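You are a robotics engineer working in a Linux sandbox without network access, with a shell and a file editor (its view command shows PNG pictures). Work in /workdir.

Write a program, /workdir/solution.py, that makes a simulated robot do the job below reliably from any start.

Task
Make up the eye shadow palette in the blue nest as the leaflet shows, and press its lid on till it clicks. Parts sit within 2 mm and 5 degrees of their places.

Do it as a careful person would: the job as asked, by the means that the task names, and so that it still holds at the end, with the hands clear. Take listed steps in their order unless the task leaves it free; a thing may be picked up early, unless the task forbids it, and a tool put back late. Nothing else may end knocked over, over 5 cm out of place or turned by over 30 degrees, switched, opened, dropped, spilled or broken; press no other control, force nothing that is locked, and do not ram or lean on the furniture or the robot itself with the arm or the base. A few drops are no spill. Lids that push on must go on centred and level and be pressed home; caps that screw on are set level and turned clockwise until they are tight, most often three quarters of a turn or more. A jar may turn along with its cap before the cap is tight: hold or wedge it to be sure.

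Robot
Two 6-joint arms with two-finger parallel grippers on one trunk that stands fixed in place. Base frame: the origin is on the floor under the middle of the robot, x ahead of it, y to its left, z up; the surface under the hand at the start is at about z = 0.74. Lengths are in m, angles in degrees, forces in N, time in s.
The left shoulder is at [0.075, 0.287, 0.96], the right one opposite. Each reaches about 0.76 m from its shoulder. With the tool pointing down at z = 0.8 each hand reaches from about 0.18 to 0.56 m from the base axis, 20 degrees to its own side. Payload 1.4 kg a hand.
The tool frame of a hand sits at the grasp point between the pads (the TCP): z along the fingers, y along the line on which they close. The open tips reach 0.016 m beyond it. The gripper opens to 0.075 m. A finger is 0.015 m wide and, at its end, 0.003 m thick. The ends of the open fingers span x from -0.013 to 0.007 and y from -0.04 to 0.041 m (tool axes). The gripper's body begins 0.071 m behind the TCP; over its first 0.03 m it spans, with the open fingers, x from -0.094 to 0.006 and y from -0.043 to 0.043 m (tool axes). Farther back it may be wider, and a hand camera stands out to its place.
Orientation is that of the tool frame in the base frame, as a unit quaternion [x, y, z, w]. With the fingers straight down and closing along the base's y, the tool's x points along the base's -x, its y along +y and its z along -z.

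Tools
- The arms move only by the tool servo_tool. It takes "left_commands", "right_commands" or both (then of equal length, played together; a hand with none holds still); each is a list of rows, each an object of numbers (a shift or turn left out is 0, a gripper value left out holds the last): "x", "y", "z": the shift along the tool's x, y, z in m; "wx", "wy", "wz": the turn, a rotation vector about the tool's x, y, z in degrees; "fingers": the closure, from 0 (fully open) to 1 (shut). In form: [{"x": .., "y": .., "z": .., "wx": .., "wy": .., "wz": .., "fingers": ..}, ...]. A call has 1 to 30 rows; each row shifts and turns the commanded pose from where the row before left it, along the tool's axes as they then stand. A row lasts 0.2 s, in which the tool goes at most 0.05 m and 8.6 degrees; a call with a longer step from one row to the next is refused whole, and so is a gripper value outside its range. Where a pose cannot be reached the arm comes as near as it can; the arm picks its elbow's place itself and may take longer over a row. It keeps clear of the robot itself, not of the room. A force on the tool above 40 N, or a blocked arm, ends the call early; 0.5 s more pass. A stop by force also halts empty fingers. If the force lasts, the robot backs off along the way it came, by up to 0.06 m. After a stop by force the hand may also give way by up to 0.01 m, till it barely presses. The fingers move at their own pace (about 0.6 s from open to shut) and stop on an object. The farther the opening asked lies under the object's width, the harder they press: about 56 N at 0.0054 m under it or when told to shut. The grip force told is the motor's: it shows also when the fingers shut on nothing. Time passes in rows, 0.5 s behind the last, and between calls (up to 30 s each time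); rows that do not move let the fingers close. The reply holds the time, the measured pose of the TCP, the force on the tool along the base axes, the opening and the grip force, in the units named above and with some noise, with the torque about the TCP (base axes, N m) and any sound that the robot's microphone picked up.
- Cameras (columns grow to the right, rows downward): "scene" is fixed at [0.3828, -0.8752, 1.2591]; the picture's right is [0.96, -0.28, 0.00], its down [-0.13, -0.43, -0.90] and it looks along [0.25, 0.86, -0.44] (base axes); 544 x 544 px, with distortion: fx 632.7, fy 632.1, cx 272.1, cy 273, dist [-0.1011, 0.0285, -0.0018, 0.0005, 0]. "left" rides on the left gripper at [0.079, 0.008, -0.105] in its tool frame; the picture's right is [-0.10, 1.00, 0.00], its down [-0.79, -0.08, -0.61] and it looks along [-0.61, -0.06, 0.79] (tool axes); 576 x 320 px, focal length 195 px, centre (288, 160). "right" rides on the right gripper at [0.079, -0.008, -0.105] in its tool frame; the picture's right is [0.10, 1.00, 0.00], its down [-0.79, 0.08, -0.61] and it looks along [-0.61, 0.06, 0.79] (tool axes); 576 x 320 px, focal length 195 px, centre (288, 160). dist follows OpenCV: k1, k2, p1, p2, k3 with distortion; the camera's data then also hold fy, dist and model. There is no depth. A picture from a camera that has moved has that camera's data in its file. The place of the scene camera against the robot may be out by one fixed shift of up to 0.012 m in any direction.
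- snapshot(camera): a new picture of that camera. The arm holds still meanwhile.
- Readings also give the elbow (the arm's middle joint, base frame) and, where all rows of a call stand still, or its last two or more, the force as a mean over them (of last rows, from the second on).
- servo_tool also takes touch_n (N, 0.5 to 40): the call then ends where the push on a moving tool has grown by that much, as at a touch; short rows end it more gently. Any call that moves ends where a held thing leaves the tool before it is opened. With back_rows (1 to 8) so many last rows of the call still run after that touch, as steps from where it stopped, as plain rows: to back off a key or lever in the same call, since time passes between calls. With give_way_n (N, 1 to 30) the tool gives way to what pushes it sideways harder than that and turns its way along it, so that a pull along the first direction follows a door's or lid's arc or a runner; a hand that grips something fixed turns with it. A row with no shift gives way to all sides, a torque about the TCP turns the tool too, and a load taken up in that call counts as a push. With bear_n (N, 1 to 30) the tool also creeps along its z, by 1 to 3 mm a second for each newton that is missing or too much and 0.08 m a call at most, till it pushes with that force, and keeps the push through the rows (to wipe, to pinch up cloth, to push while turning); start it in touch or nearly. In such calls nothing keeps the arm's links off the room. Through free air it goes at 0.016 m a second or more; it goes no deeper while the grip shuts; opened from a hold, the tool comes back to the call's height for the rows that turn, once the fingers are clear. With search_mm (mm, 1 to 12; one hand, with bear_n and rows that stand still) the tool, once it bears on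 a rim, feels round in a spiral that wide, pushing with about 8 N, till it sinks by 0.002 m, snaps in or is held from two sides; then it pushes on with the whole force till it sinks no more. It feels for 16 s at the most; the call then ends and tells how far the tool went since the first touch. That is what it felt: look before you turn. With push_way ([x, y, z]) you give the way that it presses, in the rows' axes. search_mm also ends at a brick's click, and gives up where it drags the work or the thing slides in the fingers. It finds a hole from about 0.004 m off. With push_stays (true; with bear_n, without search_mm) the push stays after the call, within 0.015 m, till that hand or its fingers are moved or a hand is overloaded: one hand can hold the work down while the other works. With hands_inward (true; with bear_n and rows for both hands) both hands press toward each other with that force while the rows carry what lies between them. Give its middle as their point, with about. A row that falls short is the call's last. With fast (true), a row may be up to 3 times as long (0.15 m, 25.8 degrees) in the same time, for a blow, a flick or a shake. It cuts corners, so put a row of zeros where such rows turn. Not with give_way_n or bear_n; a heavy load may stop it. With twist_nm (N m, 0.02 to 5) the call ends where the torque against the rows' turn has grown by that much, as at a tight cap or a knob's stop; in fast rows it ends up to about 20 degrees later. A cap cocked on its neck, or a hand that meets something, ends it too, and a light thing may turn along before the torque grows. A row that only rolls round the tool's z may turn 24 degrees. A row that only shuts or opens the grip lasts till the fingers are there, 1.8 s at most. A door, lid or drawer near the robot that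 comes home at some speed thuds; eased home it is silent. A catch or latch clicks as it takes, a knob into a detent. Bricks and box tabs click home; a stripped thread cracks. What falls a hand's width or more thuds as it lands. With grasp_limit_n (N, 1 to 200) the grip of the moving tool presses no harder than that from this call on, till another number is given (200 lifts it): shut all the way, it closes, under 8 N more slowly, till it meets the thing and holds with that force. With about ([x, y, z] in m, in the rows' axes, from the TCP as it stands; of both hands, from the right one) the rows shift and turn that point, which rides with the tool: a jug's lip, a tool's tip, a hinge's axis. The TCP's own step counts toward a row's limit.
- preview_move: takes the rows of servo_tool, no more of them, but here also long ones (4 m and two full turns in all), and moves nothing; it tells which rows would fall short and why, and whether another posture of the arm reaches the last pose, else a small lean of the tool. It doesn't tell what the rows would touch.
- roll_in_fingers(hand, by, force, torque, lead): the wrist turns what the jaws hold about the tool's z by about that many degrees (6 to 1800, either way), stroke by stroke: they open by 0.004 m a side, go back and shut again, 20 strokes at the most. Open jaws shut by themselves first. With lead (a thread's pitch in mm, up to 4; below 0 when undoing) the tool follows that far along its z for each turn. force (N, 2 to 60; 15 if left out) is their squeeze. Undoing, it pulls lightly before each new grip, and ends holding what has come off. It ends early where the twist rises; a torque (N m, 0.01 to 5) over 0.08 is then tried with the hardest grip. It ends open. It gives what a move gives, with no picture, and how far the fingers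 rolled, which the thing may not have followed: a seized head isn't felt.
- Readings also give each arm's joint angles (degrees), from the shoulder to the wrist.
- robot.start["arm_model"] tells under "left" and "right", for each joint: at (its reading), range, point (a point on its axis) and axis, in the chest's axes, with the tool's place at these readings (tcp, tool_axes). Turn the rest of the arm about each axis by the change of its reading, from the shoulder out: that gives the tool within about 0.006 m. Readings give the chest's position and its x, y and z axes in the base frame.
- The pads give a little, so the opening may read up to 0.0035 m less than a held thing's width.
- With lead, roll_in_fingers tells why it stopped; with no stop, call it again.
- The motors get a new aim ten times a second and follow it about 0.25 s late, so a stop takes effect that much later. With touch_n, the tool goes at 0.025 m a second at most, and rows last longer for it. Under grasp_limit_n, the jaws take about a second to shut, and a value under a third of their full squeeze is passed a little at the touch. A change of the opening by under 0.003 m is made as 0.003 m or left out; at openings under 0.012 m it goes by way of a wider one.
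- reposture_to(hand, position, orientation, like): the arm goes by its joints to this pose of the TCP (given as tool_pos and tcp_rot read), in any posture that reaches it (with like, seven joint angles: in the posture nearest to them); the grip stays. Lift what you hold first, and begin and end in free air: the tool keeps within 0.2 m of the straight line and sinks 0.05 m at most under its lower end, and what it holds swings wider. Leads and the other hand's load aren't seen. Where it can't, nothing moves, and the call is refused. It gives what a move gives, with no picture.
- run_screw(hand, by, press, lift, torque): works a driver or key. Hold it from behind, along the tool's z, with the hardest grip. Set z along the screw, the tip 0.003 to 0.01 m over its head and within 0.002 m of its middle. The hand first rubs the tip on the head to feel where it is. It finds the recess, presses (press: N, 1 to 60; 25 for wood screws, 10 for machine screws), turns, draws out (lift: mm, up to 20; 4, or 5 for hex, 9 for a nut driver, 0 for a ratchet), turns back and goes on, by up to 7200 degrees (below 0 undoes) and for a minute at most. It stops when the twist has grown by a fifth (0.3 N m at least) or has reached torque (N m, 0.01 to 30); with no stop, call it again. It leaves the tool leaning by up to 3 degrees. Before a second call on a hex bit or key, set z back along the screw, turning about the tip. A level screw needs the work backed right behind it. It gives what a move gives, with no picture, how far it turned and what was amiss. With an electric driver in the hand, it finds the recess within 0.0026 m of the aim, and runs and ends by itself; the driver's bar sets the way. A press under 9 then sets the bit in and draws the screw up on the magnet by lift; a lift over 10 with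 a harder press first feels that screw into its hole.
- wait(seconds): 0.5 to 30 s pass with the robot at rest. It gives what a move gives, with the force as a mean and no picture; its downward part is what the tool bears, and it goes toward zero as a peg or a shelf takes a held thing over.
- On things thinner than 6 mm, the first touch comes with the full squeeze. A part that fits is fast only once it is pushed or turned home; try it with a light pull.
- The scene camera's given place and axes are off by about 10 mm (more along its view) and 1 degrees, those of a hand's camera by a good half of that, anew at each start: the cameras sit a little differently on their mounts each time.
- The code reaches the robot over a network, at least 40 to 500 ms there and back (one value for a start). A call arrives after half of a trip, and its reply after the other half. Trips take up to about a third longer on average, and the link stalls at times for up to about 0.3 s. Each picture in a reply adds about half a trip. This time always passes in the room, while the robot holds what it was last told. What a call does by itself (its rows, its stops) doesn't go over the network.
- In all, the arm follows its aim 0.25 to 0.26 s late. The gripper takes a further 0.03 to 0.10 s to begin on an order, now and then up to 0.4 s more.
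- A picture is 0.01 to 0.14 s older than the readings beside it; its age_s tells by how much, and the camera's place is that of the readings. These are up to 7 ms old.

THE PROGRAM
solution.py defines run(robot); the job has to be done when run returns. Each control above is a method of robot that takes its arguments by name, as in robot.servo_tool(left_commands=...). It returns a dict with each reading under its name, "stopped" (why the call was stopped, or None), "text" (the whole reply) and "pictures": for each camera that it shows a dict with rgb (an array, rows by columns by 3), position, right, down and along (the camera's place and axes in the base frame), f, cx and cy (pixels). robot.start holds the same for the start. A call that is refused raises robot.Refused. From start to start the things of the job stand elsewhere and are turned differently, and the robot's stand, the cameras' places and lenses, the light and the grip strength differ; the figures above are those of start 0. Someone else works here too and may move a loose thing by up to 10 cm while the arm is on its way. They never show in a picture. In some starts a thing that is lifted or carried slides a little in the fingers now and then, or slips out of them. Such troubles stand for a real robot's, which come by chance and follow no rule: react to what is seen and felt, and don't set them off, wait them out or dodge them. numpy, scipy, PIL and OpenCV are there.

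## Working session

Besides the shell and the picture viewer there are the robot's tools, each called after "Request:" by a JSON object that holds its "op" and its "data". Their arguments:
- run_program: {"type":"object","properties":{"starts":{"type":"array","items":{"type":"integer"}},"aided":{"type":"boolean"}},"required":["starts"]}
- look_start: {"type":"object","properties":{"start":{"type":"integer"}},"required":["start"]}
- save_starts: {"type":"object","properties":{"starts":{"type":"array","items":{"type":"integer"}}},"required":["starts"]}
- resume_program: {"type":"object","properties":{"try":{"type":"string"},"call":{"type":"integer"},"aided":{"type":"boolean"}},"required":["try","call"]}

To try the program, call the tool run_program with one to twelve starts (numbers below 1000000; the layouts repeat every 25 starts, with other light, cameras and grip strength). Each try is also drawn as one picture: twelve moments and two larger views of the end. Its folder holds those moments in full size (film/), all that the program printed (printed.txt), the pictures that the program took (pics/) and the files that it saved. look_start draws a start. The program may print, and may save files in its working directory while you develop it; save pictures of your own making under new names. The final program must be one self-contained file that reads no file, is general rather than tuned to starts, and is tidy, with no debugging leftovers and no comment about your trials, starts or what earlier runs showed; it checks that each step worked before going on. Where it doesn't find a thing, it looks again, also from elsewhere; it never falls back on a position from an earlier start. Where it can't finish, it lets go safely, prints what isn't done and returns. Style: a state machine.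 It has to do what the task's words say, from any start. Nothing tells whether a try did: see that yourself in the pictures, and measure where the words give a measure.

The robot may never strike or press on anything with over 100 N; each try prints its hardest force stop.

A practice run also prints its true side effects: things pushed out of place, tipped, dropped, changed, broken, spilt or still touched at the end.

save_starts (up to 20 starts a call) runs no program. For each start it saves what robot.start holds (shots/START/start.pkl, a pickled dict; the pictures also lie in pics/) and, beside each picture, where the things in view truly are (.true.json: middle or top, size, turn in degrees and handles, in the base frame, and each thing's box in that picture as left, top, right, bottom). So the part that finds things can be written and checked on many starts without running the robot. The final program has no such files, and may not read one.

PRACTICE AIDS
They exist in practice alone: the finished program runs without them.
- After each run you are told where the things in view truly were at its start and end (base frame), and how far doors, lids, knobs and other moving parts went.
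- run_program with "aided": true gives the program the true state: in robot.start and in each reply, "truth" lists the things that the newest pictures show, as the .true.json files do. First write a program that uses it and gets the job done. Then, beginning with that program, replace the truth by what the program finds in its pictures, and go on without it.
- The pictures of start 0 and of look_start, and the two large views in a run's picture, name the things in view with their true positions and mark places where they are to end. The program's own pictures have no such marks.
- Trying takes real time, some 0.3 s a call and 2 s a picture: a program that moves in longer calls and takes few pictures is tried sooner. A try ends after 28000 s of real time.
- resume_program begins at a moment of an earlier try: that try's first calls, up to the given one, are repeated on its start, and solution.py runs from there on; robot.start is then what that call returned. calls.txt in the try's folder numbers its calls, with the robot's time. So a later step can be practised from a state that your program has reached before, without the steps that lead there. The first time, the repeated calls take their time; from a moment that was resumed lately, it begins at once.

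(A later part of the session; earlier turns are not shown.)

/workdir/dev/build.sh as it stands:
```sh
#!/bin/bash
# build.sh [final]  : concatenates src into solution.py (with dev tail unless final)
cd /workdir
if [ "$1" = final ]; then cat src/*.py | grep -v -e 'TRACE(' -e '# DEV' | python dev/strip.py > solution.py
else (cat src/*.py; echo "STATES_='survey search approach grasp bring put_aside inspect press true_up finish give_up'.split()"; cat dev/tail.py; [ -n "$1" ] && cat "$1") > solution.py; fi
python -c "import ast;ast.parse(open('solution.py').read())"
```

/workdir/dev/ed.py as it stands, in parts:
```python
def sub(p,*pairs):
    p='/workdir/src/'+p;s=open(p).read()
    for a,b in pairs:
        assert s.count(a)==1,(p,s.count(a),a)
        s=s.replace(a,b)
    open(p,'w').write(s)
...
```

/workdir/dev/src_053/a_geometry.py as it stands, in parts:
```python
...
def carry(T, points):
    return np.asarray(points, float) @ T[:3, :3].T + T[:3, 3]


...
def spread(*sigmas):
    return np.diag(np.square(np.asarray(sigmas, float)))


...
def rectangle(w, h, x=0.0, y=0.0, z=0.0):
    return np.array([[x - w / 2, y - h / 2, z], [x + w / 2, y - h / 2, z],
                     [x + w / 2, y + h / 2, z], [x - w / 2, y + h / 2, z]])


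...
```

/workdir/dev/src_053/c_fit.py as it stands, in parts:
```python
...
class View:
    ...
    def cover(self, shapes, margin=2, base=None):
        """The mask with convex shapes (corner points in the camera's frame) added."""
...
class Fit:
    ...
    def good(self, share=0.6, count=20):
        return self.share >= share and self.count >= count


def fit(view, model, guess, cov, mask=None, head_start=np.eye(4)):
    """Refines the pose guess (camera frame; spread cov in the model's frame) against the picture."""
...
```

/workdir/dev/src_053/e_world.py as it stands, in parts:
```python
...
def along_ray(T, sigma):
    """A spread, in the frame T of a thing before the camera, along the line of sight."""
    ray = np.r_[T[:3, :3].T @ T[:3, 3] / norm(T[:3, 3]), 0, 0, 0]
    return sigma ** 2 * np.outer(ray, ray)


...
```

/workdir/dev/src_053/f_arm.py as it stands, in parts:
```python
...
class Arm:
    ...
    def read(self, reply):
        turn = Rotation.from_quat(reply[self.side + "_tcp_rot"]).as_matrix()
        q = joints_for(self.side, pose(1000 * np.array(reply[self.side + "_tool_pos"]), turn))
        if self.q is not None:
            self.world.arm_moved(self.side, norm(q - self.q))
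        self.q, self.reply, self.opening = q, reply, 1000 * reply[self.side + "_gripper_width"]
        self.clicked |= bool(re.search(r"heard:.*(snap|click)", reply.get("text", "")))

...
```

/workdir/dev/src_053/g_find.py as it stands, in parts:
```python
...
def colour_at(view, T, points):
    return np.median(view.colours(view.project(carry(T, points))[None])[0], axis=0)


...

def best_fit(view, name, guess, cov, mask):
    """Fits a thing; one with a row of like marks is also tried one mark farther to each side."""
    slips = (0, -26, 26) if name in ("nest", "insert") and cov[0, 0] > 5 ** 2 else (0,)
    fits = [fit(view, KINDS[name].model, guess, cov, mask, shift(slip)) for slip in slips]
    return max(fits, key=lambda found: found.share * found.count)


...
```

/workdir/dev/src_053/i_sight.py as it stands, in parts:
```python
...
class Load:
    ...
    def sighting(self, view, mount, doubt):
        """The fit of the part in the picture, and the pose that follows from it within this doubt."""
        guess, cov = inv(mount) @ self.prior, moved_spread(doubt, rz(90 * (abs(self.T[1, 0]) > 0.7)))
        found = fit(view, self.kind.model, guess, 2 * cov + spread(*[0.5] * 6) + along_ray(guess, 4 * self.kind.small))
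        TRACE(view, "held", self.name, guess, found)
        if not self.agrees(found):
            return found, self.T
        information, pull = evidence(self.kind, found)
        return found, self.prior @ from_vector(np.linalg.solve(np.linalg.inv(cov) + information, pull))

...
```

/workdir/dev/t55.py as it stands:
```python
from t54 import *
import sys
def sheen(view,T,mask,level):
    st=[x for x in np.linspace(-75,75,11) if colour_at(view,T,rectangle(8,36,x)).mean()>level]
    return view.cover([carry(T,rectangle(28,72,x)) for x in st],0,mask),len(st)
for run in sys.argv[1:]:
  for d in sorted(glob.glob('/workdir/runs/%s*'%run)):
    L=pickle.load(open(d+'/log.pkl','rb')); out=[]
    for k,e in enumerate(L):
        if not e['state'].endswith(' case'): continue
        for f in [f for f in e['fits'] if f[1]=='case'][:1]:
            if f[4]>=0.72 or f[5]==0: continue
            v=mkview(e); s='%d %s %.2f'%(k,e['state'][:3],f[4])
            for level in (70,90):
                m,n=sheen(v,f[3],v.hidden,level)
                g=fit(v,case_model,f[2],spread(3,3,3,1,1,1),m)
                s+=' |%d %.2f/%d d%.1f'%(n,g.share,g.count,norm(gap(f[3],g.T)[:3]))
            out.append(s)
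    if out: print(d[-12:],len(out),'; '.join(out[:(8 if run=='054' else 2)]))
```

```bash
cd /workdir && cat src/j_job.py
```

```text
# ---------------------------------------------------------------- the job

PINCH = 4.6
CATCH = 2.0  # how far the lid stands proud until it is pressed
ASTRAY = 25.0  # a hand that ends this far from its aim has not moved freely
DETOUR_COST = 14.0
LOOKOUTS = [(x, y) for x in (300, 430, 560) for y in (-360, -180, 0, 180, 360)]
AHEAD, LEFT, RIGHT = (430, 0), (520, 320), (520, -320)  # where the search for a thing begins
NUDGED = spread(0.5, 0.5, 0, 0, 0, 0.3)
LET_GO = spread(1.5, 1.5, 2.0, 4, 4, 3)
SEATED = spread(0.5, 0.5, 0.1, 0.1, 0.1, 0.3)
IN_POCKET = spread(1.2, 1.2, 0.2, 0.1, 0.1, 0.7)


class Job:
    """The state machine. Each state does one step, checks it and returns the next state."""

    def __init__(self, robot):
        self.world = World()
        self.sight = Sight(self.world)
        self.arms = [Arm(robot, self.world, side) for side in SIDE]
        self.done, self.doubted, self.trays, self.attempts, self.tries = [], [], [], [], collections.Counter()
        self.whereabouts = {name: AHEAD if name == "nest" else LEFT if kind.length > 100 else RIGHT
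                            for name, kind in KINDS.items()}
        self.part = self.wanted = self.plan = self.arm = None
        self.direct, self.shut, self.turn, self.border, self.rise = True, False, 0, 0.0, 0.0
        self.lead, self.landings = np.zeros(3), 0

    def count_try(self, what, limit):
        self.tries[self.part, what] += 1
        if self.tries[self.part, what] > limit:
            raise Stuck(f"too many tries to {what} the {self.part or 'palette'}")

    def take_over(self, arm):
        """Parks the other hand, so that this one has the table to itself."""
        for other in self.arms:
            park = flat(290, SIDE[other.side] * 380, 950, 0) @ DOWN
            if other is not arm and norm((other.tool - park)[:3, 3]) > 60:
                other.travel(park, step=45)
        self.arm = arm

    def look_at(self, points, nearest, arms=(), anew=False):
        """Moves the loaded hand, or else the better placed one, to see the points; tells whether it could."""
        arms = arms or [arm for arm in self.arms if arm.load] or self.arms
        views = {arm: vantage(arm, points, nearest, anew) for arm in arms}
        leftness = points[:, 1].mean() / 15
        arm = min(views, key=lambda arm: views[arm][0] + 8 * (arm is not self.arm) - SIDE[arm.side] * leftness)
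        tool = views[arm][1]
        if tool is not None:
            self.take_over(arm)
            arm.travel(tool, opening=None if arm.load else WIDEST)
            if not arm.is_at(tool, ASTRAY):
                arm.anchor()
        return tool is not None and (arm.calibrated or arm.calibrate(arm.look()))

    def outline_of(self, name, margin=0):
        return carry(self.world.pose(name), rectangle(KINDS[name].length + 2 * margin, KINDS[name].width + 2 * margin))

    def missing(self, name):
        """Gives up what is known of a thing's place, and goes on to look for it."""
        if self.world.knows(name):
            self.whereabouts[name] = self.world.pose(name)[:2, 3]
        self.sight.lose(name)
        self.wanted = name
        return self.search

    def take_stock(self, wanted, close=False):
        """Brings what is known up to date with the hand's picture; gives the places that look like the wanted thing."""
        world, arm = self.world, self.arm
        view, seen = self.sight.observe(arm)
        for name in set(world.poses) - world.nested - seen:
            T = inv(arm.camera) @ world.pose(name)
            if norm(T[:3, 3]) < 350 and in_frame(view, T, name):
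                self.sight.lose(name)
        unknown = [name for name in KINDS if name not in world.poses and not (arm.load and arm.load.name == name)]
        return {name: self.sight.discover(arm, view, name, close and name == wanted) for name in unknown}[wanted]

    def look_at_part(self):
        """Looks at the part to be taken; if it is not as it was, finds it anew and gives the state to go on with."""
        view, seen = self.sight.observe(self.arm)
        if self.part in seen or self.sight.catch_up(self.arm, view, self.part):
            return None
        search = self.missing(self.part)
        self.sight.discover(self.arm, view, self.part, close=True)
        return self.choose if self.world.knows(self.part) else search

    def lying(self):
        """The part's pose as the fingers meet it: a thin part is taken from above, however it leans."""
        T = self.world.pose(self.part)
        return levelled(T) if KINDS[self.part].thin else T

    def lies_awkwardly(self):
        """Whether the part is thin and cannot be gripped to a known depth where it is."""
        T = self.world.pose(self.part)
        return KINDS[self.part].thin and (tilt_of(T) > 12 or self.world.over_nest(self.part, T))

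    def hindrance(self, pick):
        """What speaks against a grip as the part lies: things under the fingertips, a slant, and failed attempts."""
        world, tips = self.world, pick.goal @ pick.grip.tool @ TIP
        feet = [carry(tips, rectangle(14, 9, y=side * (pick.grip.span / 2 + 5))) for side in (1, -1)]
        others = [name for name in KINDS
                  if name != self.part and world.knows(name) and world.pose(name)[2, 3] > tips[2, 3] + 1.5]
        cost = 20 * sum(overlap(foot, self.outline_of(name)) for foot in feet for name in others)
        cost += 12 * sum(norm((tips - other)[:3, 3]) < 12 and abs(tips[:3, 1] @ other[:3, 1]) > 0.85
                         for other in self.attempts)
        if KINDS[self.part].thin:
            tool = inv(world.pose(self.part)) @ tips @ inv(TIP)
            eye = (tool @ pick.arm.mount)[:3, 3]
            cost += 80 * max(abs(tool[2, 1]) - 0.15, 0) + 60 * max(0.7 - eye[2] / norm(eye), 0)
        return cost

    def at_part(self, height):
        """The tool pose this high over the planned grip."""
        return shift(z=height) @ self.lying() @ self.plan.grip.tool

    def seats(self):
        return [levelled(self.world.seat(self.part)) @ rz(turn) for turn in KINDS[self.part].turns]

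    def free_spots(self):
        """Poses on the bare table at which the part can be put down."""
        world, kind = self.world, KINDS[self.part]
        taken = self.trays + [self.outline_of(name, 8) for name in KINDS if world.knows(name) and name != self.part]
        taken += [] if world.knows("nest") else [rectangle(300, 300, *self.whereabouts["nest"])]
        places = itertools.product(range(440, 270, -32), range(-360, 361, 60), range(0, 360, 30))
        spots = (flat(x, y, TABLE + kind.height, yaw) for x, y, yaw in places)
        room = rectangle(kind.length + 50, kind.width + 50)
        return [spot for spot in spots if not any(overlap(carry(spot, room), other) for other in taken)]

    def over_seat(self, height, aside=0.0):
        """The tool pose that holds the part's foot this high over the rim of its seat."""
        x, y, yaw = self.lead
        seat = levelled(self.world.seat(self.part)) @ flat(x, y + aside, KINDS[self.part].sink + height, yaw)
        return seat @ rz(self.turn) @ inv(self.arm.load.T)

    def seat_in_reach(self):
        """Chooses which way round the held part goes in; tells whether the arm can put it there."""
        arm, seat = self.arm, self.world.seat(self.part)
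        costs = {turn: strain(arm, seat @ rz(turn) @ inv(arm.load.T), 1.5) for turn in KINDS[self.part].turns}
        self.turn = min(costs, key=costs.get)
        return costs[self.turn] < np.inf

    def held_off_seat(self):
        return self.world.off_seat(self.part, self.arm.tool @ self.arm.load.T)

    def correct_aim(self):
        """Learns from how far beside its aim the arm has come down."""
        arm, seat = self.arm, inv(self.world.seat(self.part))
        asked, reached = (seat @ tool @ arm.load.T for tool in (arm.aim, arm.tool))
        miss = np.r_[(reached - asked)[:2, 3], wrap(yaw_of(reached) - yaw_of(asked))]
        self.landings += 1
        self.lead = np.clip(self.lead - max(1 / (self.landings + 0.3), 0.35) * (miss + self.lead), -5, 5)

    def is_seated(self, name):
        kind = KINDS[name]
        off = self.world.off_seat(name, self.world.pose(name))
        print("  lies ", name, to_vector(off))  # DEV
        height = off[2, 3] if kind.small else carry(off, kind.corners[:4])[:, 2].max()
        highest = CATCH + 1.3 if name == "lid" else 0.45 * kind.sink
        return np.abs(off[:2, 3]).max() < 2.2 and abs(yaw_of(off)) < 5 and height < highest

    def watch(self, needed=("nest",)):
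        """Looks at the held part and the nest; gives the state that deals with it if either is gone."""
        arm, span = self.arm, self.plan.grip.span
        view, seen = self.sight.observe(arm, ["nest"] + self.done)
        if (self.part not in seen or arm.opening < span - 3) and not arm.grips(span):
            print(f"The {self.part} left the fingers.")
            self.whereabouts[self.part], arm.load = arm.tool[:2, 3], None
            self.sight.discover(arm, view, self.part, close=True)
            self.let_go(10)
            return self.choose
        return next((self.missing(name) for name in needed if name not in seen), None)

    def off_pocket(self):
        """Looks how far the shut palette lies from the middle of the nest's pocket (x, y, yaw); None if it is gone."""
        world = self.world
        world.loosen("nest", NUDGED)
        world.put("lid", world.seat("case") @ KINDS["lid"].seat, IN_POCKET, nested=True)
        if len(self.sight.observe(self.arm, ("nest", "lid"))[1]) < 2:
            return None
        return gap(world.seat("case"), world.pose("lid"))[[0, 1, 5]]

    def let_go(self, wider):
        arm = self.arm
        arm.set_fingers(arm.opening + wider)
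        arm.load = None
        arm.lift(arm.aim, 44)

    # ------------------------------------------------------------ states

    def survey(self):
        """Finds the nest and, by what lies on them, the two trays; lets each hand see the nest."""
        world = self.world
        for name in ("nest", "insert", "applicator"):
            if not world.knows(name):
                return self.missing(name)
        for arm in sorted(self.arms, key=lambda arm: arm is not self.arm):
            if self.look_at(self.outline_of("nest"), 220, [arm]) and "nest" not in self.sight.observe(arm)[1]:
                return self.missing("nest")
        for name, beyond in (("insert", 0), ("applicator", 80)):
            T = levelled(world.pose(name))
            self.trays.append(carry(T, rectangle(240, 280, y=beyond * np.sign(T[0, 1]))))
        return self.choose

    def search(self):
        """Looks for the wanted thing from one place after another, and closer at what is like it."""
        name, world = self.wanted, self.world
        self.count_try("find what is needed for", 12)
        start, kind, tried = self.whereabouts[name], KINDS[name], []
        for x, y in [start] + sorted(LOOKOUTS, key=lambda spot: norm(np.subtract(spot, start))):
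            if not self.look_at(rectangle(200, 200, x, y, 760), 290):
                continue
            for place, looks in zip(self.take_stock(name), (3, 1)):
                if any(norm((place - other)[:2, 3]) < 15 for other in tried):
                    continue
                tried.append(place)
                surroundings = carry(place, rectangle(kind.length + 40, kind.width + 40))
                for look in range(looks):
                    if not world.knows(name) and self.look_at(surroundings, 160, anew=look > 0):
                        self.take_stock(name, close=True)
            if world.knows(name):
                return self.bring if self.arm.load else self.choose if self.trays else self.survey
        raise Stuck(f"the {name} is nowhere to be seen")

    def choose(self):
        """Picks the next part, and the hand and grip that carry it to its seat or to a place for a new grip."""
        world = self.world
        self.part = part = next((name for name in PARTS if name not in self.done), None)
        if part is None:
            return self.press
        for name in ("nest", part):
            if not world.knows(name):
                return self.missing(name)
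        self.count_try("reach", 16)
        if part not in world.nested and norm(world.off_seat(part, world.pose(part))[:3, 3]) < 8:
            self.doubted.append(part)
        if self.doubted:
            return self.inspect
        picks = holds(self.arms, part, [self.lying()])
        picks = by_cost(pick._replace(cost=pick.cost + self.hindrance(pick)) for pick in picks)
        upright = [] if self.lies_awkwardly() else [pick for pick in picks if abs(pick.grip.cant) <= 6]
        self.plan, self.direct = best_carry(upright, self.seats()), True
        if self.plan.cost > DETOUR_COST:
            detour = best_detour(picks, holds(self.arms, part, self.seats()), self.free_spots())
            if detour.cost + DETOUR_COST * (1 + self.tries[part, "put aside"]) < self.plan.cost:
                self.plan, self.direct = detour, False
        if self.plan is NO_PLAN:
            return self.missing(part)
        print("  plan", self.plan.arm.side, round(self.plan.cost), self.direct, round(yaw_of(self.plan.grip.tool @ DOWN)), round(tilt_of(self.plan.grip.tool @ DOWN)), self.plan.goal[:2, 3])  # DEV
        return self.approach

    def approach(self):
        """Brings the open fingers just over the part, by sight."""
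        arm = self.plan.arm
        self.take_over(arm)
        self.attempts.append(self.at_part(0) @ TIP)
        self.rise = 0.5
        arm.travel(self.at_part(42), opening=min(self.plan.grip.span + 10, WIDEST))
        if not arm.is_at(self.at_part(42), ASTRAY):
            return self.missing(self.part)
        for height in (20, 12, 12, 12, 12, 12):
            trouble = self.look_at_part()
            if trouble or strain(arm, self.at_part(0), 2.5) == np.inf:
                return trouble or self.choose
            arm.lower(self.at_part(height))
            print("  hover", gap(self.at_part(height) @ TIP, arm.tool @ TIP)[:3], arm.lag)  # DEV
            if height == 12 and arm.is_at(self.at_part(height), (4.5, 2.5, 4)):
                return self.feel if KINDS[self.part].thin and not self.lies_awkwardly() else self.centre
        return self.choose

    def feel(self):
        """Lowers the fingertips onto the floor beside a thin part, to know how deep they will grip it."""
        part, arm = self.part, self.arm
        trouble = self.look_at_part()
        if trouble:
            return trouble
        on_stand = self.world.pose(part)[2, 3] > KINDS[part].stand - 5
        arm.land(self.at_part(0), OVERTRAVEL + (11 if on_stand else 3))
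        if self.sight.felt_floor(arm, part):
            return self.centre
        arm.go(self.at_part(30))
        return self.missing(part)

    def centre(self):
        """Corrects the open fingers' place until they stand evenly round the part, at the right depth."""
        arm = self.arm
        for patience in np.arange(1, 2.5, 0.2):
            arm.lower(self.at_part(self.rise))
            trouble = self.look_at_part()
            print("  off", 0 if trouble else gap(self.at_part(self.rise) @ TIP, arm.tool @ TIP))  # DEV
            if trouble or arm.is_at(self.at_part(self.rise), patience * np.array([2.5, 1.5, 1])):
                return trouble or self.grasp
        arm.go(self.at_part(30))
        return self.choose

    def grasp(self):
        """Shuts the fingers, checks the grip's width and depth, and lifts the part straight up."""
        arm, part, span = self.arm, self.part, self.plan.grip.span
        self.count_try("grip", 14)
        arm.set_fingers(span - PINCH)
        print("  width", round(arm.opening, 1), arm.reply[arm.side + "_grasp_force"])  # DEV
        if not arm.grips(span):
            self.let_go(14)
            return self.missing(part)
        aim = arm.aim
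        arm.go(shift(z=-OVERTRAVEL) @ aim, step=3)
        too_high = (arm.tool @ TIP - self.at_part(0) @ TIP)[2, 3]
        print("  rise", (arm.tool @ TIP - self.at_part(0) @ TIP)[:3, 3])  # DEV
        if abs(too_high) > (1.3 if KINDS[part].thin else 2.0):
            arm.go(aim)
            arm.set_fingers(span + 10)
            self.rise = np.clip(self.rise - 0.5 * too_high, -1.5, 2)
            return self.centre
        held = inv(arm.tool) @ self.lying()
        held[1, 3] = 0
        self.sight.lose(part)
        arm.load, self.attempts = Load(part, held), []
        arm.lift(aim, 36)
        return self.watch(needed=()) or (self.bring if self.direct else self.put_aside)

    def put_aside(self):
        """Sets the part down on the table, where it can be taken with a grip that reaches its seat."""
        arm = self.arm
        self.count_try("put aside", 5)
        held = self.plan._replace(cost=0.0, grip=self.plan.grip._replace(tool=inv(arm.load.T)))
        spot = best_detour([held], holds(self.arms, self.part, self.seats()), self.free_spots()).goal
        if spot is None:
            raise Stuck(f"the seat of the {self.part} is out of reach")
        print("  spot", spot[:2, 3], round(yaw_of(spot)))  # DEV
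        return self.set_down(spot) or self.choose

    def set_down(self, spot):
        arm = self.arm
        arm.travel(shift(z=30) @ spot @ inv(arm.load.T), step=22)
        trouble = self.watch(needed=())
        if trouble:
            return trouble
        tool = spot @ inv(arm.load.T)
        arm.land(shift(z=max(TABLE - arm.lowest_tip(tool), 0)) @ tool)
        self.world.put(self.part, spot @ shift(*gap(spot, arm.tool @ arm.load.T)[:2]), spread(3, 3, 1, 1, 1, 3))
        self.let_go(12)
        self.sight.observe(arm)

    def bring(self):
        """Carries the part over its seat, if the grip reaches there."""
        arm, kind = self.arm, KINDS[self.part]
        self.lead, self.landings = np.zeros(3), 0
        if not self.seat_in_reach():
            return self.put_aside
        self.border = min(kind.borders, key=lambda aside: round(strain(arm, self.over_seat(0, aside), -np.inf) / 4))
        print("  border", self.border)  # DEV
        arm.travel(self.over_seat(30), step=22)
        for hand in self.arms:
            hand.clicked = False
        for lowerings in range(5):
            trouble = self.watch()
            if trouble or not self.seat_in_reach():
                return trouble or self.put_aside
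            print("  over ", gap(self.over_seat(10 if lowerings else 30, self.border) @ TIP, arm.tool @ TIP)[:3], arm.lag)  # DEV
            if lowerings and arm.is_at(self.over_seat(10, self.border), 4.5):
                break
            arm.lower(self.over_seat(10, self.border))
        print("  in hand", to_vector(arm.load.T @ self.plan.grip.tool))  # DEV
        return self.gauge if kind.thin else self.insert

    def gauge(self):
        """Rests a thin part on the border beside its seat, which tells exactly how far down it is held."""
        arm, kind = self.arm, KINDS[self.part]
        self.count_try("seat", 60)
        arm.land(self.over_seat(0, self.border), 7)
        trouble = self.watch()
        if trouble:
            return trouble
        print("  gauge", to_vector(self.held_off_seat()))  # DEV
        x, y, z = self.held_off_seat()[:3, 3] - (0, self.border, kind.sink)
        self.correct_aim()
        if max(abs(x), abs(y)) > 3.5 and self.landings < 4:
            return self.gauge
        arm.load.move_along_ray(arm.tool, arm.mount, np.clip(z, -3, 3.5))
        return self.insert

    def insert(self):
        """Lowers the part into its seat; if it stays on the rim, corrects the aim for another try."""
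        arm, kind = self.arm, KINDS[self.part]
        self.count_try("seat", 60)
        arm.land(self.over_seat(0), kind.sink + 3.5)
        self.world.loosen("nest", NUDGED)
        trouble = self.watch()
        if trouble:
            return trouble
        off = self.held_off_seat()
        print("  down ", to_vector(off), carry(off, kind.corners[:4])[:, 2].max().round(1), self.lead)  # DEV
        on_fingers = kind.sink - kind.height + (arm.tool @ arm.load.T)[2, 3] - arm.lowest_tip(arm.tool)
        stop = max(on_fingers, CATCH if self.part == "lid" else 0)
        sunk = carry(off, kind.corners[:4])[:, 2].max() < (kind.sink + stop) / 2 + 0.3
        lengthwise = 0.8 if self.part == "applicator" and self.landings < 6 else 2.5
        if sunk and (np.abs(off[:2, 3]) < (lengthwise, 2.5)).all():
            self.let_go(4 if kind.thin else 16)
            self.world.put(self.part, self.world.seat(self.part), LET_GO, nested=True)
            self.doubted = [name for name in self.done if KINDS[name].thin and self.part == "applicator"] + [self.part]
            return self.inspect
        if np.abs(off[:2, 3]).max() > 8:
            return self.bring
        self.correct_aim()
        if self.landings < 16:
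            return self.gauge if kind.thin and self.landings == 8 else self.insert
        self.doubted = [name for name in self.done if KINDS[name].thin] or list(self.done)
        return self.put_aside

    def inspect(self):
        """Checks that the doubted parts lie in their seats: from more than one side, unless one was just put there."""
        world, arm = self.world, self.arm
        names, self.doubted = self.doubted, []
        views = 1 if names == [self.part] and self.part in world.nested else 2
        for name in names:
            world.put(name, world.seat(name) @ world.off_seat(name, world.pose(name)), LET_GO, nested=True)
        seen = collections.Counter(self.sight.observe(arm)[1])
        for _ in range(3):
            if all(seen[name] >= views and self.is_seated(name) for name in names):
                break
            if self.look_at(np.vstack([self.outline_of(name, 12) for name in names]), 150, [arm], anew=True):
                seen.update(self.sight.observe(arm)[1])
        self.done = [name for name in self.done if name not in names]
        for name in names:
            if not seen[name]:
                self.whereabouts[name] = world.pose(name)[:2, 3]
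                self.sight.lose(name)
            elif self.is_seated(name):
                self.done.append(name)
                if name != "lid":
                    world.pin(name, world.seat(name), SEATED)
        return self.choose

    def press(self):
        """Presses on the middle of the lid with shut fingers until it clicks."""
        world = self.world
        self.count_try("press", 4)
        tools = (rz(heading) @ DOWN @ ry(-lean) @ inv(TIP) for heading in range(0, 360, 30) for lean in (0, 8, 16))
        top = levelled(world.pose("lid"))
        ways = [(strain(arm, top @ tool) + tilt_of(tool @ DOWN) ** 2 / 20 + 3 * (arm is not self.arm), arm, tool)
                for tool in tools for arm in self.arms]
        _, arm, tool = min(ways, key=lambda way: way[0])
        self.take_over(arm)
        arm.travel(shift(z=25) @ top @ tool, opening=15)
        if "nest" not in self.sight.observe(arm)[1]:
            return self.missing("nest")
        arm.land(levelled(world.pose("lid")) @ tool)
        arm.press_till_click()
        if not any(hand.clicked for hand in self.arms):
            self.doubted = ["lid"]
            return self.inspect
        print("The palette is made up, and its lid has clicked.")
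        self.part, self.shut = "lid", True
        return self.true_up

    def true_up(self):
        """Grips the shut palette and shifts it to the middle of the nest, so that the seats' play does not add up."""
        off, picks = self.off_pocket(), holds(self.arms, "lid", [self.lying()])
        self.tries["true up"] += 1
        if off is None or norm(off) < 0.6 or self.tries["true up"] > 4 or not picks:
            return self.finish
        self.plan, arm = picks[0], picks[0].arm
        self.take_over(arm)
        arm.travel(self.at_part(30), opening=self.plan.grip.span + 12)
        for height in (12, 12, 0):
            if self.off_pocket() is None:
                return self.finish
            arm.lower(self.at_part(height))
        if arm.is_at(self.at_part(0), (6, 3, 3)):
            arm.set_fingers(self.plan.grip.span - PINCH)
            for _ in range(8):
                off, pocket = self.off_pocket(), self.world.seat("case")
                if off is None or norm(off) < 0.4:
                    break
                x, y, yaw = -off / norm(off)
                arm.go(pocket @ flat(x, y, 0, yaw) @ inv(pocket) @ arm.aim, step=2)
        self.let_go(14)
        return self.true_up

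    def give_up(self):
        """Tells what is left undone, and puts down what is held."""
        arm = self.arm
        undone = [name for name in PARTS if name not in self.done] + ["pressing the lid on"]
        print("Not done:", "centring the palette in the nest" if self.shut else ", ".join(undone))
        if self.shut:
            self.let_go(14)
        elif arm and arm.load:
            self.set_down(min(self.free_spots(), key=lambda spot: strain(arm, spot @ inv(arm.load.T), -np.inf)))
        return self.finish

    def finish(self):
        """Takes both hands out of the way."""
        self.take_over(None)


def run(robot):
    job = Job(robot)
    state = job.survey
    while state:
        try:
            state = state()
        except (Stuck, robot.Refused, np.linalg.LinAlgError) as reason:
            print("Stopped:", reason)
            state = {job.give_up: job.finish, job.finish: None}.get(state, job.give_up)
```

```bash
cd /workdir && cat src/c_fit.py src/d_models.py; cat dev/t54.py
```

```text
# ---------------------------------------------------------------- fitting edge models to pictures


class View:
    """A picture with its lens, and a mask of what hides the things looked for.

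    Its layers are red, green, blue, and a faint reddish tint that tells the case's rim from its reflections.
    """

    def __init__(self, picture, balance=1.0):
        self.paint(picture["rgb"] * balance)
        self.burnt = picture["rgb"] > 249
        self.f = float(picture["f"])
        self.centre = np.array([picture["cx"], picture["cy"]], float) - 0.5
        self.hidden = np.zeros(self.rgb.shape[:2], np.uint8)

    def paint(self, rgb):
        self.rgb = rgb.astype(np.float32)
        self.layers = np.dstack([self.rgb, np.clip(self.rgb @ np.float32([2, -1, -1]), -12, 12)])

    def expecting(self, colour):
        """The view with its overexposed channels filled in, wherever the others agree with this colour."""
        if colour is None:
            return self
        view, rgb, glare = copy.copy(self), self.rgb.copy(), self.burnt.any(-1)
        seen, burnt, colour = rgb[glare], self.burnt[glare], np.array(colour, float)
        clear = colour * ~burnt
        level = np.where(burnt.all(1), 1.02, (seen * clear).sum(1) / np.maximum((clear ** 2).sum(1), 1))
        excess = seen - level[:, None] * colour
        agrees = (level < 1.3) & (np.where(burnt, excess, np.abs(excess)).max(1) < 0.2 * norm(colour - colour.mean()))
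        rgb[glare] = seen + agrees[:, None] * burnt * np.maximum(-excess, 0)
        view.paint(rgb)
        return view

    def project(self, points):
        return points[..., :2] / np.maximum(points[..., 2:], 1.0) * self.f + self.centre

    def cover(self, shapes, margin=2, base=None):
        """The mask with convex shapes (corner points in the camera's frame) added."""
        mask = np.zeros_like(self.hidden)
        for points in shapes:
            hull = cv2.convexHull(np.round(self.project(points) * 8).astype(np.int32))
            cv2.fillConvexPoly(mask, hull, 1, shift=3)
        if margin:
            mask = cv2.dilate(mask, cv2.getStructuringElement(cv2.MORPH_ELLIPSE, (2 * margin + 1,) * 2))
        return mask | (self.hidden if base is None else base)

    def shows(self, uv, mask, border=3):
        h, w = mask.shape
        inside = ((uv > border) & (uv < (w - 1 - border, h - 1 - border))).all(-1)
        u = np.clip(np.round(uv[..., 0]).astype(int), 0, w - 1)
        v = np.clip(np.round(uv[..., 1]).astype(int), 0, h - 1)
        return inside & (mask[v, u] == 0)

    def sample(self, uv, method):
        grid = uv.reshape(uv.shape[0], -1, 2).astype(np.float32)
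        out = cv2.remap(self.layers, grid[..., 0], grid[..., 1], method, borderMode=cv2.BORDER_REPLICATE)
        return out.reshape(uv.shape[:-1] + (4,))

    def colours(self, uv):
        return self.sample(uv, cv2.INTER_LINEAR)[..., :3]


class Trace:
    """Points along a model's edges at one pose, with the steps in colour found across them.

    An edge is (start, end, weights): weights . layers rises by about 1 or more from its right
    side to its left side, as seen from the camera.
    """

    STEP = 0.5

    def __init__(self, view, model, T, mask):
        edges = model(inv(T)[:3, 3])
        a, b, weights = (np.array([e[i] for e in edges], float) for i in range(3))
        length = np.linalg.norm(view.project(carry(T, b)) - view.project(carry(T, a)), axis=1)
        length = np.clip(length, 1.0, 600.0)
        count = np.clip((length - 3) / 2.5, length > 3.5, 60).astype(int)
        edge = np.repeat(np.arange(len(edges)), count)
        rank = np.arange(len(edge)) - np.repeat(np.cumsum(count) - count, count)
        trim = np.minimum(1.5 / length[edge], 0.5)
        share = trim + (1 - 2 * trim) * (rank + 0.5) / count[edge]
        X = a[edge] + share[:, None] * (b - a)[edge]
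        P = carry(T, X)
        uv = view.project(P)
        along = view.project(carry(T, X + 1e-3 * (b - a)[edge])) - uv
        keep = view.shows(uv, mask) & (P[:, 2] > 20)
        self.view, self.mask = view, mask
        self.edge, self.weights, X, P, self.uv, along = (v[keep] for v in (edge, weights[edge], X, P, uv, along))
        self.fellows = np.bincount(self.edge)[self.edge]
        self.along = along / np.linalg.norm(along, axis=1, keepdims=True)
        self.normal = np.c_[self.along[:, 1], -self.along[:, 0]]
        slope = np.c_[self.normal, -(self.normal * P[:, :2]).sum(1) / P[:, 2]] * (view.f / P[:, 2:])
        slope = slope @ T[:3, :3]
        self.jacobian = np.c_[slope, np.radians(np.cross(X, slope))]

    def steps(self, reach):
        """Offsets across the edges, and the height of the step that peaks at each (else 0)."""
        s = np.arange(-reach - 1.25, reach + 1.3, self.STEP)
        line = self.uv[:, None] + s[None, :, None] * self.normal[:, None]
        band = line[:, :, None] + np.array([-1.0, 0.0, 1.0])[:, None] * self.along[:, None, None]
        level = np.einsum("nstc,nc->ns", self.view.sample(band, cv2.INTER_CUBIC), self.weights) / 3
        rise = level[:, 3:] - level[:, :-3]
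        before, here, after = rise[:, :-2], rise[:, 1:-1], rise[:, 2:]
        offset = (s[3:] + s[:-3])[1:-1] / 2
        peak = (here >= before) & (here > after) & (here > 0.35)
        peak &= self.view.shows(self.uv[:, None] + offset[None, :, None] * self.normal[:, None], self.mask, 1)
        fine = 0.5 * (before - after) / np.minimum(before - 2 * here + after, -1e-6)
        return offset + self.STEP * np.clip(fine, -1, 1), np.where(peak, here, 0.0)

    def nearest(self, reach):
        offset, height = self.steps(reach)
        best = (np.sqrt(height) * np.exp(-0.5 * (offset / reach) ** 2)).argmax(1)
        rows = np.arange(len(best))
        return offset[rows, best], np.minimum(height[rows, best], 1.0)

    def likeliest(self, cov, rng):
        """The change of pose, within the spread cov, that brings most points onto steps."""
        sigma = np.sqrt(np.einsum("ni,ij,nj->n", self.jacobian, cov, self.jacobian))
        reach = float(np.ceil(np.clip(3 * np.percentile(sigma, 85), 3, 36)))
        rows = np.arange(len(sigma))[::max(1, len(sigma) // 220)]
        height = np.minimum(self.steps(reach)[1][rows], 1.0).astype(np.float32)
        say = self.fellows[rows] ** -0.5 / np.sum(self.fellows[rows] ** -0.5)
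        J, information = self.jacobian[rows], np.linalg.inv(cov)
        root = np.linalg.cholesky(cov)
        pool = np.zeros((1, 6))
        scatter, blur = root * 1.2, max(1.0, reach / 7)
        for _ in range(6):
            near = height.copy()
            for k in range(1, int(2.5 * blur / self.STEP) + 1):
                fade = np.exp(-0.5 * (k * self.STEP / blur) ** 2)
                np.maximum(near[:, k:], fade * height[:, :-k], out=near[:, k:])
                np.maximum(near[:, :-k], fade * height[:, k:], out=near[:, :-k])
            near -= near.mean(1, keepdims=True)
            near[:, 0] = near[:, -1] = 0
            parents = pool[rng.integers(len(pool), size=1500)]
            trials = np.vstack([pool, parents + rng.normal(size=parents.shape) @ scatter.T])
            cell = np.clip(np.round((trials @ J.T + reach) / self.STEP).astype(int), 0, near.shape[1] - 1)
            oddness = np.einsum("ni,ij,nj->n", trials, information, trials)
            score = near[np.arange(len(rows)), cell] @ say - 0.006 * oddness
            pool = trials[np.argsort(-score)[:40]]
            blur = max(0.8, blur * 0.7)
            scatter = np.linalg.cholesky(np.linalg.inv(information / 0.5 + J.T @ J / len(J) / (0.5 * blur ** 2)))
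        return pool[0]


class Fit:
    """A fitted pose T in the camera's frame, and the share and count of the edge points that agree.

    What the picture alone says of a change d from the guess costs d.information.d / 2 - pull.d.
    """

    def __init__(self, T, cov, share=0.0, count=0, information=None, pull=None):
        self.T, self.cov, self.share, self.count = T, cov, share, count
        self.information, self.pull = information, pull

    def good(self, share=0.6, count=20):
        return self.share >= share and self.count >= count


def fit(view, model, guess, cov, mask=None, head_start=np.eye(4)):
    """Refines the pose guess (camera frame; spread cov in the model's frame) against the picture."""
    mask = view.hidden if mask is None else mask
    information, T = np.linalg.inv(cov), guess @ head_start
    rng = np.random.default_rng(0)
    for scale in (1.0, 0.1):
        trace = Trace(view, model, T, mask)
        if len(trace.uv) < 6:
            return Fit(guess, cov)
        T = T @ from_vector(trace.likeliest(cov * scale, rng))
    for reach, softness in ((2.5, 1.0), (2.0, 0.6), (1.5, 0.45), (1.5, 0.4)):
        trace = Trace(view, model, T, mask)
        if len(trace.uv) < 6:
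            return Fit(guess, cov)
        offset, height = trace.nearest(reach)
        J, change, drift = trace.jacobian, np.zeros(6), gap(guess, T)
        trust = height / (0.3 ** 2 + trace.fellows * 0.12 ** 2)
        for _ in range(5):
            weight = trust / (1 + ((offset - J @ change) / softness) ** 2) ** 2
            H = information + (J.T * weight) @ J
            change = np.linalg.solve(H, J.T @ (weight * offset) - information @ drift)
        T = T @ from_vector(change)
    agree = (np.abs(offset - J @ change) < 0.8) & (height > 0.5)
    in_glare = ~agree & view.shows(trace.uv, ~view.burnt.all(-1))
    share = float(np.average(agree, weights=trace.fellows ** -0.5 * np.where(in_glare, 0.2, 1)))
    return Fit(T, np.linalg.inv(H), share, int(agree.sum()), H - information, H @ gap(guess, T))


# ---------------------------------------------------------------- what the things look like
# Every thing's frame sits in the middle of its top, with x along its length and z up.
# A model gives the edges that show from a place of the eye in that frame.

BRIGHT, BLUISH, MAROON = np.array([[1 / 3, 1 / 3, 1 / 3, 0], [-1, 0, 1, 0], [0, 0, 0, 1]])
SHADES = {"cream": (237, 221, 198), "pink": (229, 155, 169), "gold": (230, 172, 74),
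          "brown": (149, 96, 69), "purple": (127, 88, 169), "green": (108, 172, 122)}
COLOURS = {**SHADES, "applicator": (230, 194, 173)}
COLUMNS = {shade: 26.0 * (k - 2.5) for k, shade in enumerate(SHADES)}
POCKET_Y, STRIP_Y, WELL_Y, GROOVE_Y = 7.9, -38.7, 6.95, -15.65


def outline(corners, weights):
    """Edges round a polygon whose corners run anticlockwise; weights rise toward its inside."""
    return [(corners[k - 1], corners[k], weights) for k in range(len(corners))]


def faces_eye(a, b, eye):
    return (b[1] - a[1]) * (eye[0] - a[0]) - (b[0] - a[0]) * (eye[1] - a[1]) > 0


def far_edges(corners, eye, weights):
    return [e for e in outline(corners, weights) if not faces_eye(e[0], e[1], eye)]


def near_edges(corners, eye, weights):
    return [e for e in outline(corners, weights) if faces_eye(e[0], e[1], eye)]


def nest_model(eye):
    edges = far_edges(rectangle(220, 110), eye, BLUISH / 30) + near_edges(rectangle(220, 110), eye, BRIGHT / 14)
    edges += near_edges(rectangle(220, 110, z=-14.5), eye, BLUISH / 20)
    edges += far_edges(rectangle(171.7, 57.7, y=POCKET_Y), eye, -BRIGHT / 14)
    edges += outline(rectangle(162.8, 21.45, y=STRIP_Y), np.array([0.6, 0.4, 0, 0]) / 40)
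    for shade, x in COLUMNS.items():
        step = np.r_[np.array(SHADES[shade]) - 243.0, 0]
        edges += outline(rectangle(20.8, 15.85, x, STRIP_Y), 3.5 * step / (step @ step))
    return edges


def case_model(eye):
    edges = far_edges(rectangle(169.8, 55.7), eye, -BRIGHT / 25)
    if norm(eye) > 240:
        edges += near_edges(rectangle(169.8, 55.7, z=-8.9), eye, -BRIGHT / 25)
        return edges + far_edges(rectangle(164.2, 50.1), eye, -BRIGHT / 12)
    return edges + outline(rectangle(164.2, 50.1), -BRIGHT / 12) + near_edges(rectangle(169.2, 55.1), eye, MAROON / 7)


def insert_model(eye):
    edges = outline(rectangle(162.55, 48.65), BRIGHT / 25)
    for recess in [(22.4, 27.3, x, WELL_Y) for x in COLUMNS.values()] + [(92.1, 9.5, 0, GROOVE_Y)]:
        edges += far_edges(rectangle(*recess), eye, -BRIGHT / 20)
    return edges


def lid_model(eye):
    return outline(rectangle(170, 55.8), -BLUISH / 30) + outline(rectangle(163.1, 48.9), BLUISH / 30)


def pan_model(shade):
    brightness = np.mean(SHADES[shade])
    tint = np.r_[np.array(SHADES[shade]) - brightness, 0]
    bleed = (brightness - 150) / 80
    top = rectangle(19.8 + bleed, 24.8 + bleed)
    weights = tint / norm(tint) * min(4.5 / norm(tint), 0.09)
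    return lambda eye: far_edges(top, eye, weights) + near_edges(top - (0, 0, 0.35), eye, weights)


def applicator_model(eye):
    edges = []
    pieces = (-29.1, 29.1, 7.0, -BRIGHT / 25), (30, 41.3, 7.6, -BLUISH / 25), (-41.3, -30, 7.6, -BLUISH / 25)
    for x0, x1, width, weights in pieces:
        for a, b in (((x0, -width / 2), (x1, -width / 2)), ((x1, width / 2), (x0, width / 2))):
            z = -4.85 if faces_eye(a, b, eye) else -0.8
            edges.append(((*a, z), (*b, z), weights))
    for end in (1, -1):
        z = -4.1 if end * eye[0] > 44.35 else -0.7
        edges.append(((end * 44.35, -end * 2.6, z), (end * 44.35, end * 2.6, z), -BLUISH / 25))
        edges.append(((end * 29.1, end * 3, -0.3), (end * 29.1, -end * 3, -0.3), -BLUISH / 25))
    return edges


def ramp(value, zero, one):
    return np.clip((value - zero) / (one - zero), 0, 1)


def warmth(rgb):
    return (rgb[..., 0] - rgb[..., 2]) / (rgb[..., 0] + rgb[..., 2] + 20)


def like_sponge(rgb):
    return ramp(warmth(rgb), 0.02, 0.09) * ramp(rgb.mean(-1), 90, 140)


def hue_chroma_level(rgb):
    x, y = rgb[..., 0] - (rgb[..., 1] + rgb[..., 2]) / 2, 0.866 * (rgb[..., 1] - rgb[..., 2])
    return np.degrees(np.arctan2(y, x)), np.log(np.hypot(x, y) + 1), np.log(np.abs(rgb.mean(-1)) + 1)


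def likeness_to(shade):
    ideal, hue_slack = hue_chroma_level(np.array(SHADES[shade], float)), 15 if shade == "cream" else 10

    def likeness(rgb):
        hue, chroma, level = (a - b for a, b in zip(hue_chroma_level(rgb), ideal))
        return np.exp(-0.5 * ((wrap(hue) / hue_slack) ** 2 + (chroma / 0.35) ** 2 + (level / 0.45) ** 2))
    return likeness


class Kind:
    """A kind of thing: its looks, where it is laid out, where it belongs and how it is taken.

    likeness tells from 0 to 1 how much a colour is like the thing's; stand is the height of its top as it is
    laid out; seat is its pose on its host, sink how deep it goes into the host, and bite how far the
    fingertips reach below its top. A thin part shifted by one of borders rests on the rim beside its seat.
    """

    def __init__(self, size, model, likeness, stand, host=None, seat=None, sink=0.0, bite=0.0, reversible=True):
        self.length, self.width, self.height = size
        self.model, self.likeness, self.stand = model, likeness, stand
        self.host, self.seat, self.sink, self.bite = host, seat, sink, bite
        self.turns = (0, 180) if reversible else (0,)
        self.corners = block(*size)
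        self.small, self.thin = self.length < 30, self.height < 8
        self.borders = (15.5, -15.7) if self.small else (-6.3,) if self.thin else (0.0,)


KINDS = {
    "nest": Kind((220, 110, 16), nest_model, lambda rgb: ramp(warmth(rgb), -0.15, -0.26), stand=756, reversible=False),
    "case": Kind((170, 56, 10), case_model, lambda rgb: ramp(rgb.mean(-1), 110, 60), stand=762,
                 host="nest", seat=shift(0, POCKET_Y, 6), sink=4, bite=5.3),
    "insert": Kind((162.6, 48.6, 10), insert_model, lambda rgb: ramp(rgb.mean(-1), 165, 225), stand=762,
                   host="case", seat=shift(z=4.2), sink=5.8, bite=5.3, reversible=False),
    **{shade: Kind((21, 26, 7), pan_model(shade), likeness_to(shade), stand=760,
                   host="insert", seat=shift(x, WELL_Y, 3.5), sink=3.5, bite=4.0) for shade, x in COLUMNS.items()},
    "applicator": Kind((89, 7, 7), applicator_model, lambda rgb: ramp(rgb.mean(-1), 120, 70), stand=759.7,
                       host="insert", seat=shift(0, GROOVE_Y, 3.5), sink=3.5, bite=4.8),
    "lid": Kind((170, 56, 10.7), lid_model, lambda rgb: ramp(warmth(rgb), 0.06, 0.22), stand=762.7,
                host="case", seat=shift(z=10.7), sink=4.2, bite=5.5),
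}
PARTS = list(KINDS)[1:]
APPLICATOR_MARKS = [(KINDS["applicator"].likeness, 54, 7, 0), (like_sponge, 11, 7, 37), (like_sponge, 11, 7, -37)]
TABLE, TRAY_FLOOR, PALETTE_TOP = 740.0, 744.0, 769.0

# The hand: its camera, and the outline of a finger by which the camera's true place is found.
MOUNTS = {"left": shift(79.4, 7.9, -104.7) @ rz(95.61) @ rx(-37.74),
          "right": shift(79.4, -7.9, -104.7) @ rz(84.39) @ rx(-37.74)}
FINGER_BACK = np.array([(5.1, 2.66, 15.3), (5.3, 4.38, 5.0), (5.1, 6.65, -7.1),
                        (5.6, 7.54, -13.15), (5.5, 14.29, -29.0), (5.6, 21.78, -47.0)])
FINGER_FACE = np.array([(3.0, 0.2, 15.1), (-6.3, 0.3, 15.3), (-10.95, 0.2, 9.1),
                        (-18.0, 0.2, 1.25), (-32.0, 1.14, -14.15), (-44.0, 1.9, -27.65)])
TIP = shift(z=15.8)
WIDEST = 75.0


def fingers_model(opening):
    edges = []
    for side in (1, -1):
        back, face = (p * (1, side, 1) + (0, side * opening / 2, 0) for p in (FINGER_BACK, FINGER_FACE))
        edges += [(a, b, side * BRIGHT / 25) for a, b in zip(back, back[1:])]
        edges += [(a, b, -side * BRIGHT / 25) for a, b in zip(face, face[1:])]
    return lambda eye: edges


def gripper_shapes(opening):
    """Convex pieces of the fingers and the gripper's body, in the tool's frame."""
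    tip = [(5, 0, 16), (5, 2.7, 16), (-6.5, 0, 16), (5.5, 7.6, -13), (5, 0, -13), (-31, 0, -13)]
    root = [(5.5, 7.6, -13), (5, 0, -13), (-31, 0, -13), (5.5, 23, -49), (5.5, 27, -62), (5, 0, -62), (-70, 2, -58)]
    shapes = [np.array(piece) * (1, side, 1) + (0, side * opening / 2, 0) for side in (1, -1) for piece in (tip, root)]
    return shapes + [block(100, opening + 56, 40, x=-44, z=-68)]
from v import *
def edge_report(e,f,model=None):
    v=mkview(e); model=model or KINDS[f[1]].model
    tr=Trace(v,model,f[3],v.hidden); off,h=tr.nearest(1.5); o2,h2=tr.nearest(3)
    E=model(inv(f[3])[:3,3])
    for k in np.unique(tr.edge):
        m=tr.edge==k
        print('  edge',k,np.round(E[k][0]),np.round(E[k][1]),'n',m.sum(),'agree %.2f'%((np.abs(off[m])<.8)&(h[m]>.5)).mean(),'h %.2f off %.2f'%(np.median(h2[m]),np.median(o2[m])))
if __name__=='__main__':
    L=getlog('054_start324')
    for k in (23,33):
        f=[f for f in L[k]['fits'] if f[1]=='case'][0]; print(k); edge_report(L[k],f)
    e=L[23];f=[f for f in e['fits'] if f[1]=='case'][0];v=mkview(e)
    sheet([draw(v,[],3,(120,20,400,130),.6).copy(),draw(v,[(KINDS['case'].model,f[3],None)],3,(120,20,400,130),.6).copy()],1)
```

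```bash
cd /workdir && cat > /tmp/e.py <<'EOF'
exec(open('/workdir/dev/ed.py').read())
sub('g_find.py',('''def best_fit(view, name, guess, cov, mask):
    """Fits a thing; one with a row of like marks is also tried one mark farther to each side."""
    slips = (0, -26, 26) if name in ("nest", "insert") and cov[0, 0] > 5 ** 2 else (0,)
''','''def fit_case(view, guess, cov, mask):
    """Fits the glossy case; if that goes badly, also without the stretches in which it mirrors a lamp."""
    found = fit(view, case_model, guess, cov, mask)
    sheen = [x for x in range(-75, 76, 15) if colour_at(view, found.T, rectangle(8, 36, x)).mean() > 70]
    if found.share < 0.75 and 0 < len(sheen) < 7:
        shapes = [carry(found.T, rectangle(28, 72, x)) for x in sheen]
        rest = fit(view, case_model, guess, cov, view.cover(shapes, 0, mask))
        return rest if rest.good(found.share, 80) else found
    return found


def best_fit(view, name, guess, cov, mask):
    """Fits a thing; one with a row of like marks is also tried one mark farther to each side."""
    if name == "case":
        return fit_case(view, guess, cov, mask)
    slips = (0, -26, 26) if name in ("nest", "insert") and cov[0, 0] > 5 ** 2 else (0,)
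'''))
sub('i_sight.py',('''        found = fit(view, self.kind.model, guess, 2 * cov + spread(*[0.5] * 6) + along_ray(guess, 4 * self.kind.small))
''','''        wide = 2 * cov + spread(*[0.5] * 6) + along_ray(guess, 4 * self.kind.small)
        found = best_fit(view, self.name, guess, wide, view.hidden)
'''))
EOF
python /tmp/e.py && dev/build.sh && cd dev && python t55.py 054 && cat v.py | head -60; sed -n 1,60p ../src/a_geometry.py | grep -n "def spread" -A6
```

```text
054_start324 12 23 app 0.53 |6 0.78/118 d1.1 |5 0.75/129 d1.1; 33 app 0.58 |6 0.80/114 d0.5 |6 0.80/114 d0.5; 42 app 0.57 |6 0.79/121 d0.5 |5 0.76/131 d0.3; 52 app 0.54 |6 0.81/116 d0.5 |6 0.81/116 d0.5; 62 app 0.63 |5 0.80/140 d0.3 |5 0.80/140 d0.3; 68 app 0.58 |4 0.73/134 d0.9 |4 0.73/134 d0.9; 78 app 0.63 |6 0.81/125 d1.1 |5 0.79/139 d1.0; 88 app 0.60 |7 0.81/98 d0.7 |6 0.77/109 d1.0
# v.py run pics(comma/range) [scale] [box] [cols] [gamma] : overlay of logged fits
from dbg import *
def getlog(run): return pickle.load(open(glob.glob(f'/workdir/runs/{run}*/log.pkl')[0],'rb'))
def mkview(e):
    v=View(dict(rgb=e['rgb'],f=194.7,cx=288,cy=160));v.hidden=e['hidden'];return v
if __name__=='__main__':
    L=getlog(sys.argv[1]);ks=[]
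    for p in sys.argv[2].split(','):
        a=list(map(int,p.split('-')));ks+=list(range(a[0],a[-1]+1))
    sc=int(sys.argv[3]) if len(sys.argv)>3 else 1
    box=tuple(map(int,sys.argv[4].split(','))) if len(sys.argv)>4 and sys.argv[4]!='-' else None
    ims=[]
    for k in ks:
        e=L[k];v=mkview(e);print(k,e['state'],e['side'],' '.join(f'{f[0]}:{f[4]:.2f}/{f[5]}' for f in e['fits'] if f[5] or f[0]=='held'))
        items=[(KINDS[f[1]].model,f[3],None) for f in e['fits'] if f[5] and not os.environ.get('RAW')]
        im=draw(v,items,sc,box,float(sys.argv[6]) if len(sys.argv)>6 else .8).copy();cv2.putText(im,str(k),(4,16),0,.6,(255,0,255),2);ims.append(im)
    sheet(ims,int(sys.argv[5]) if len(sys.argv)>5 else 3)
```

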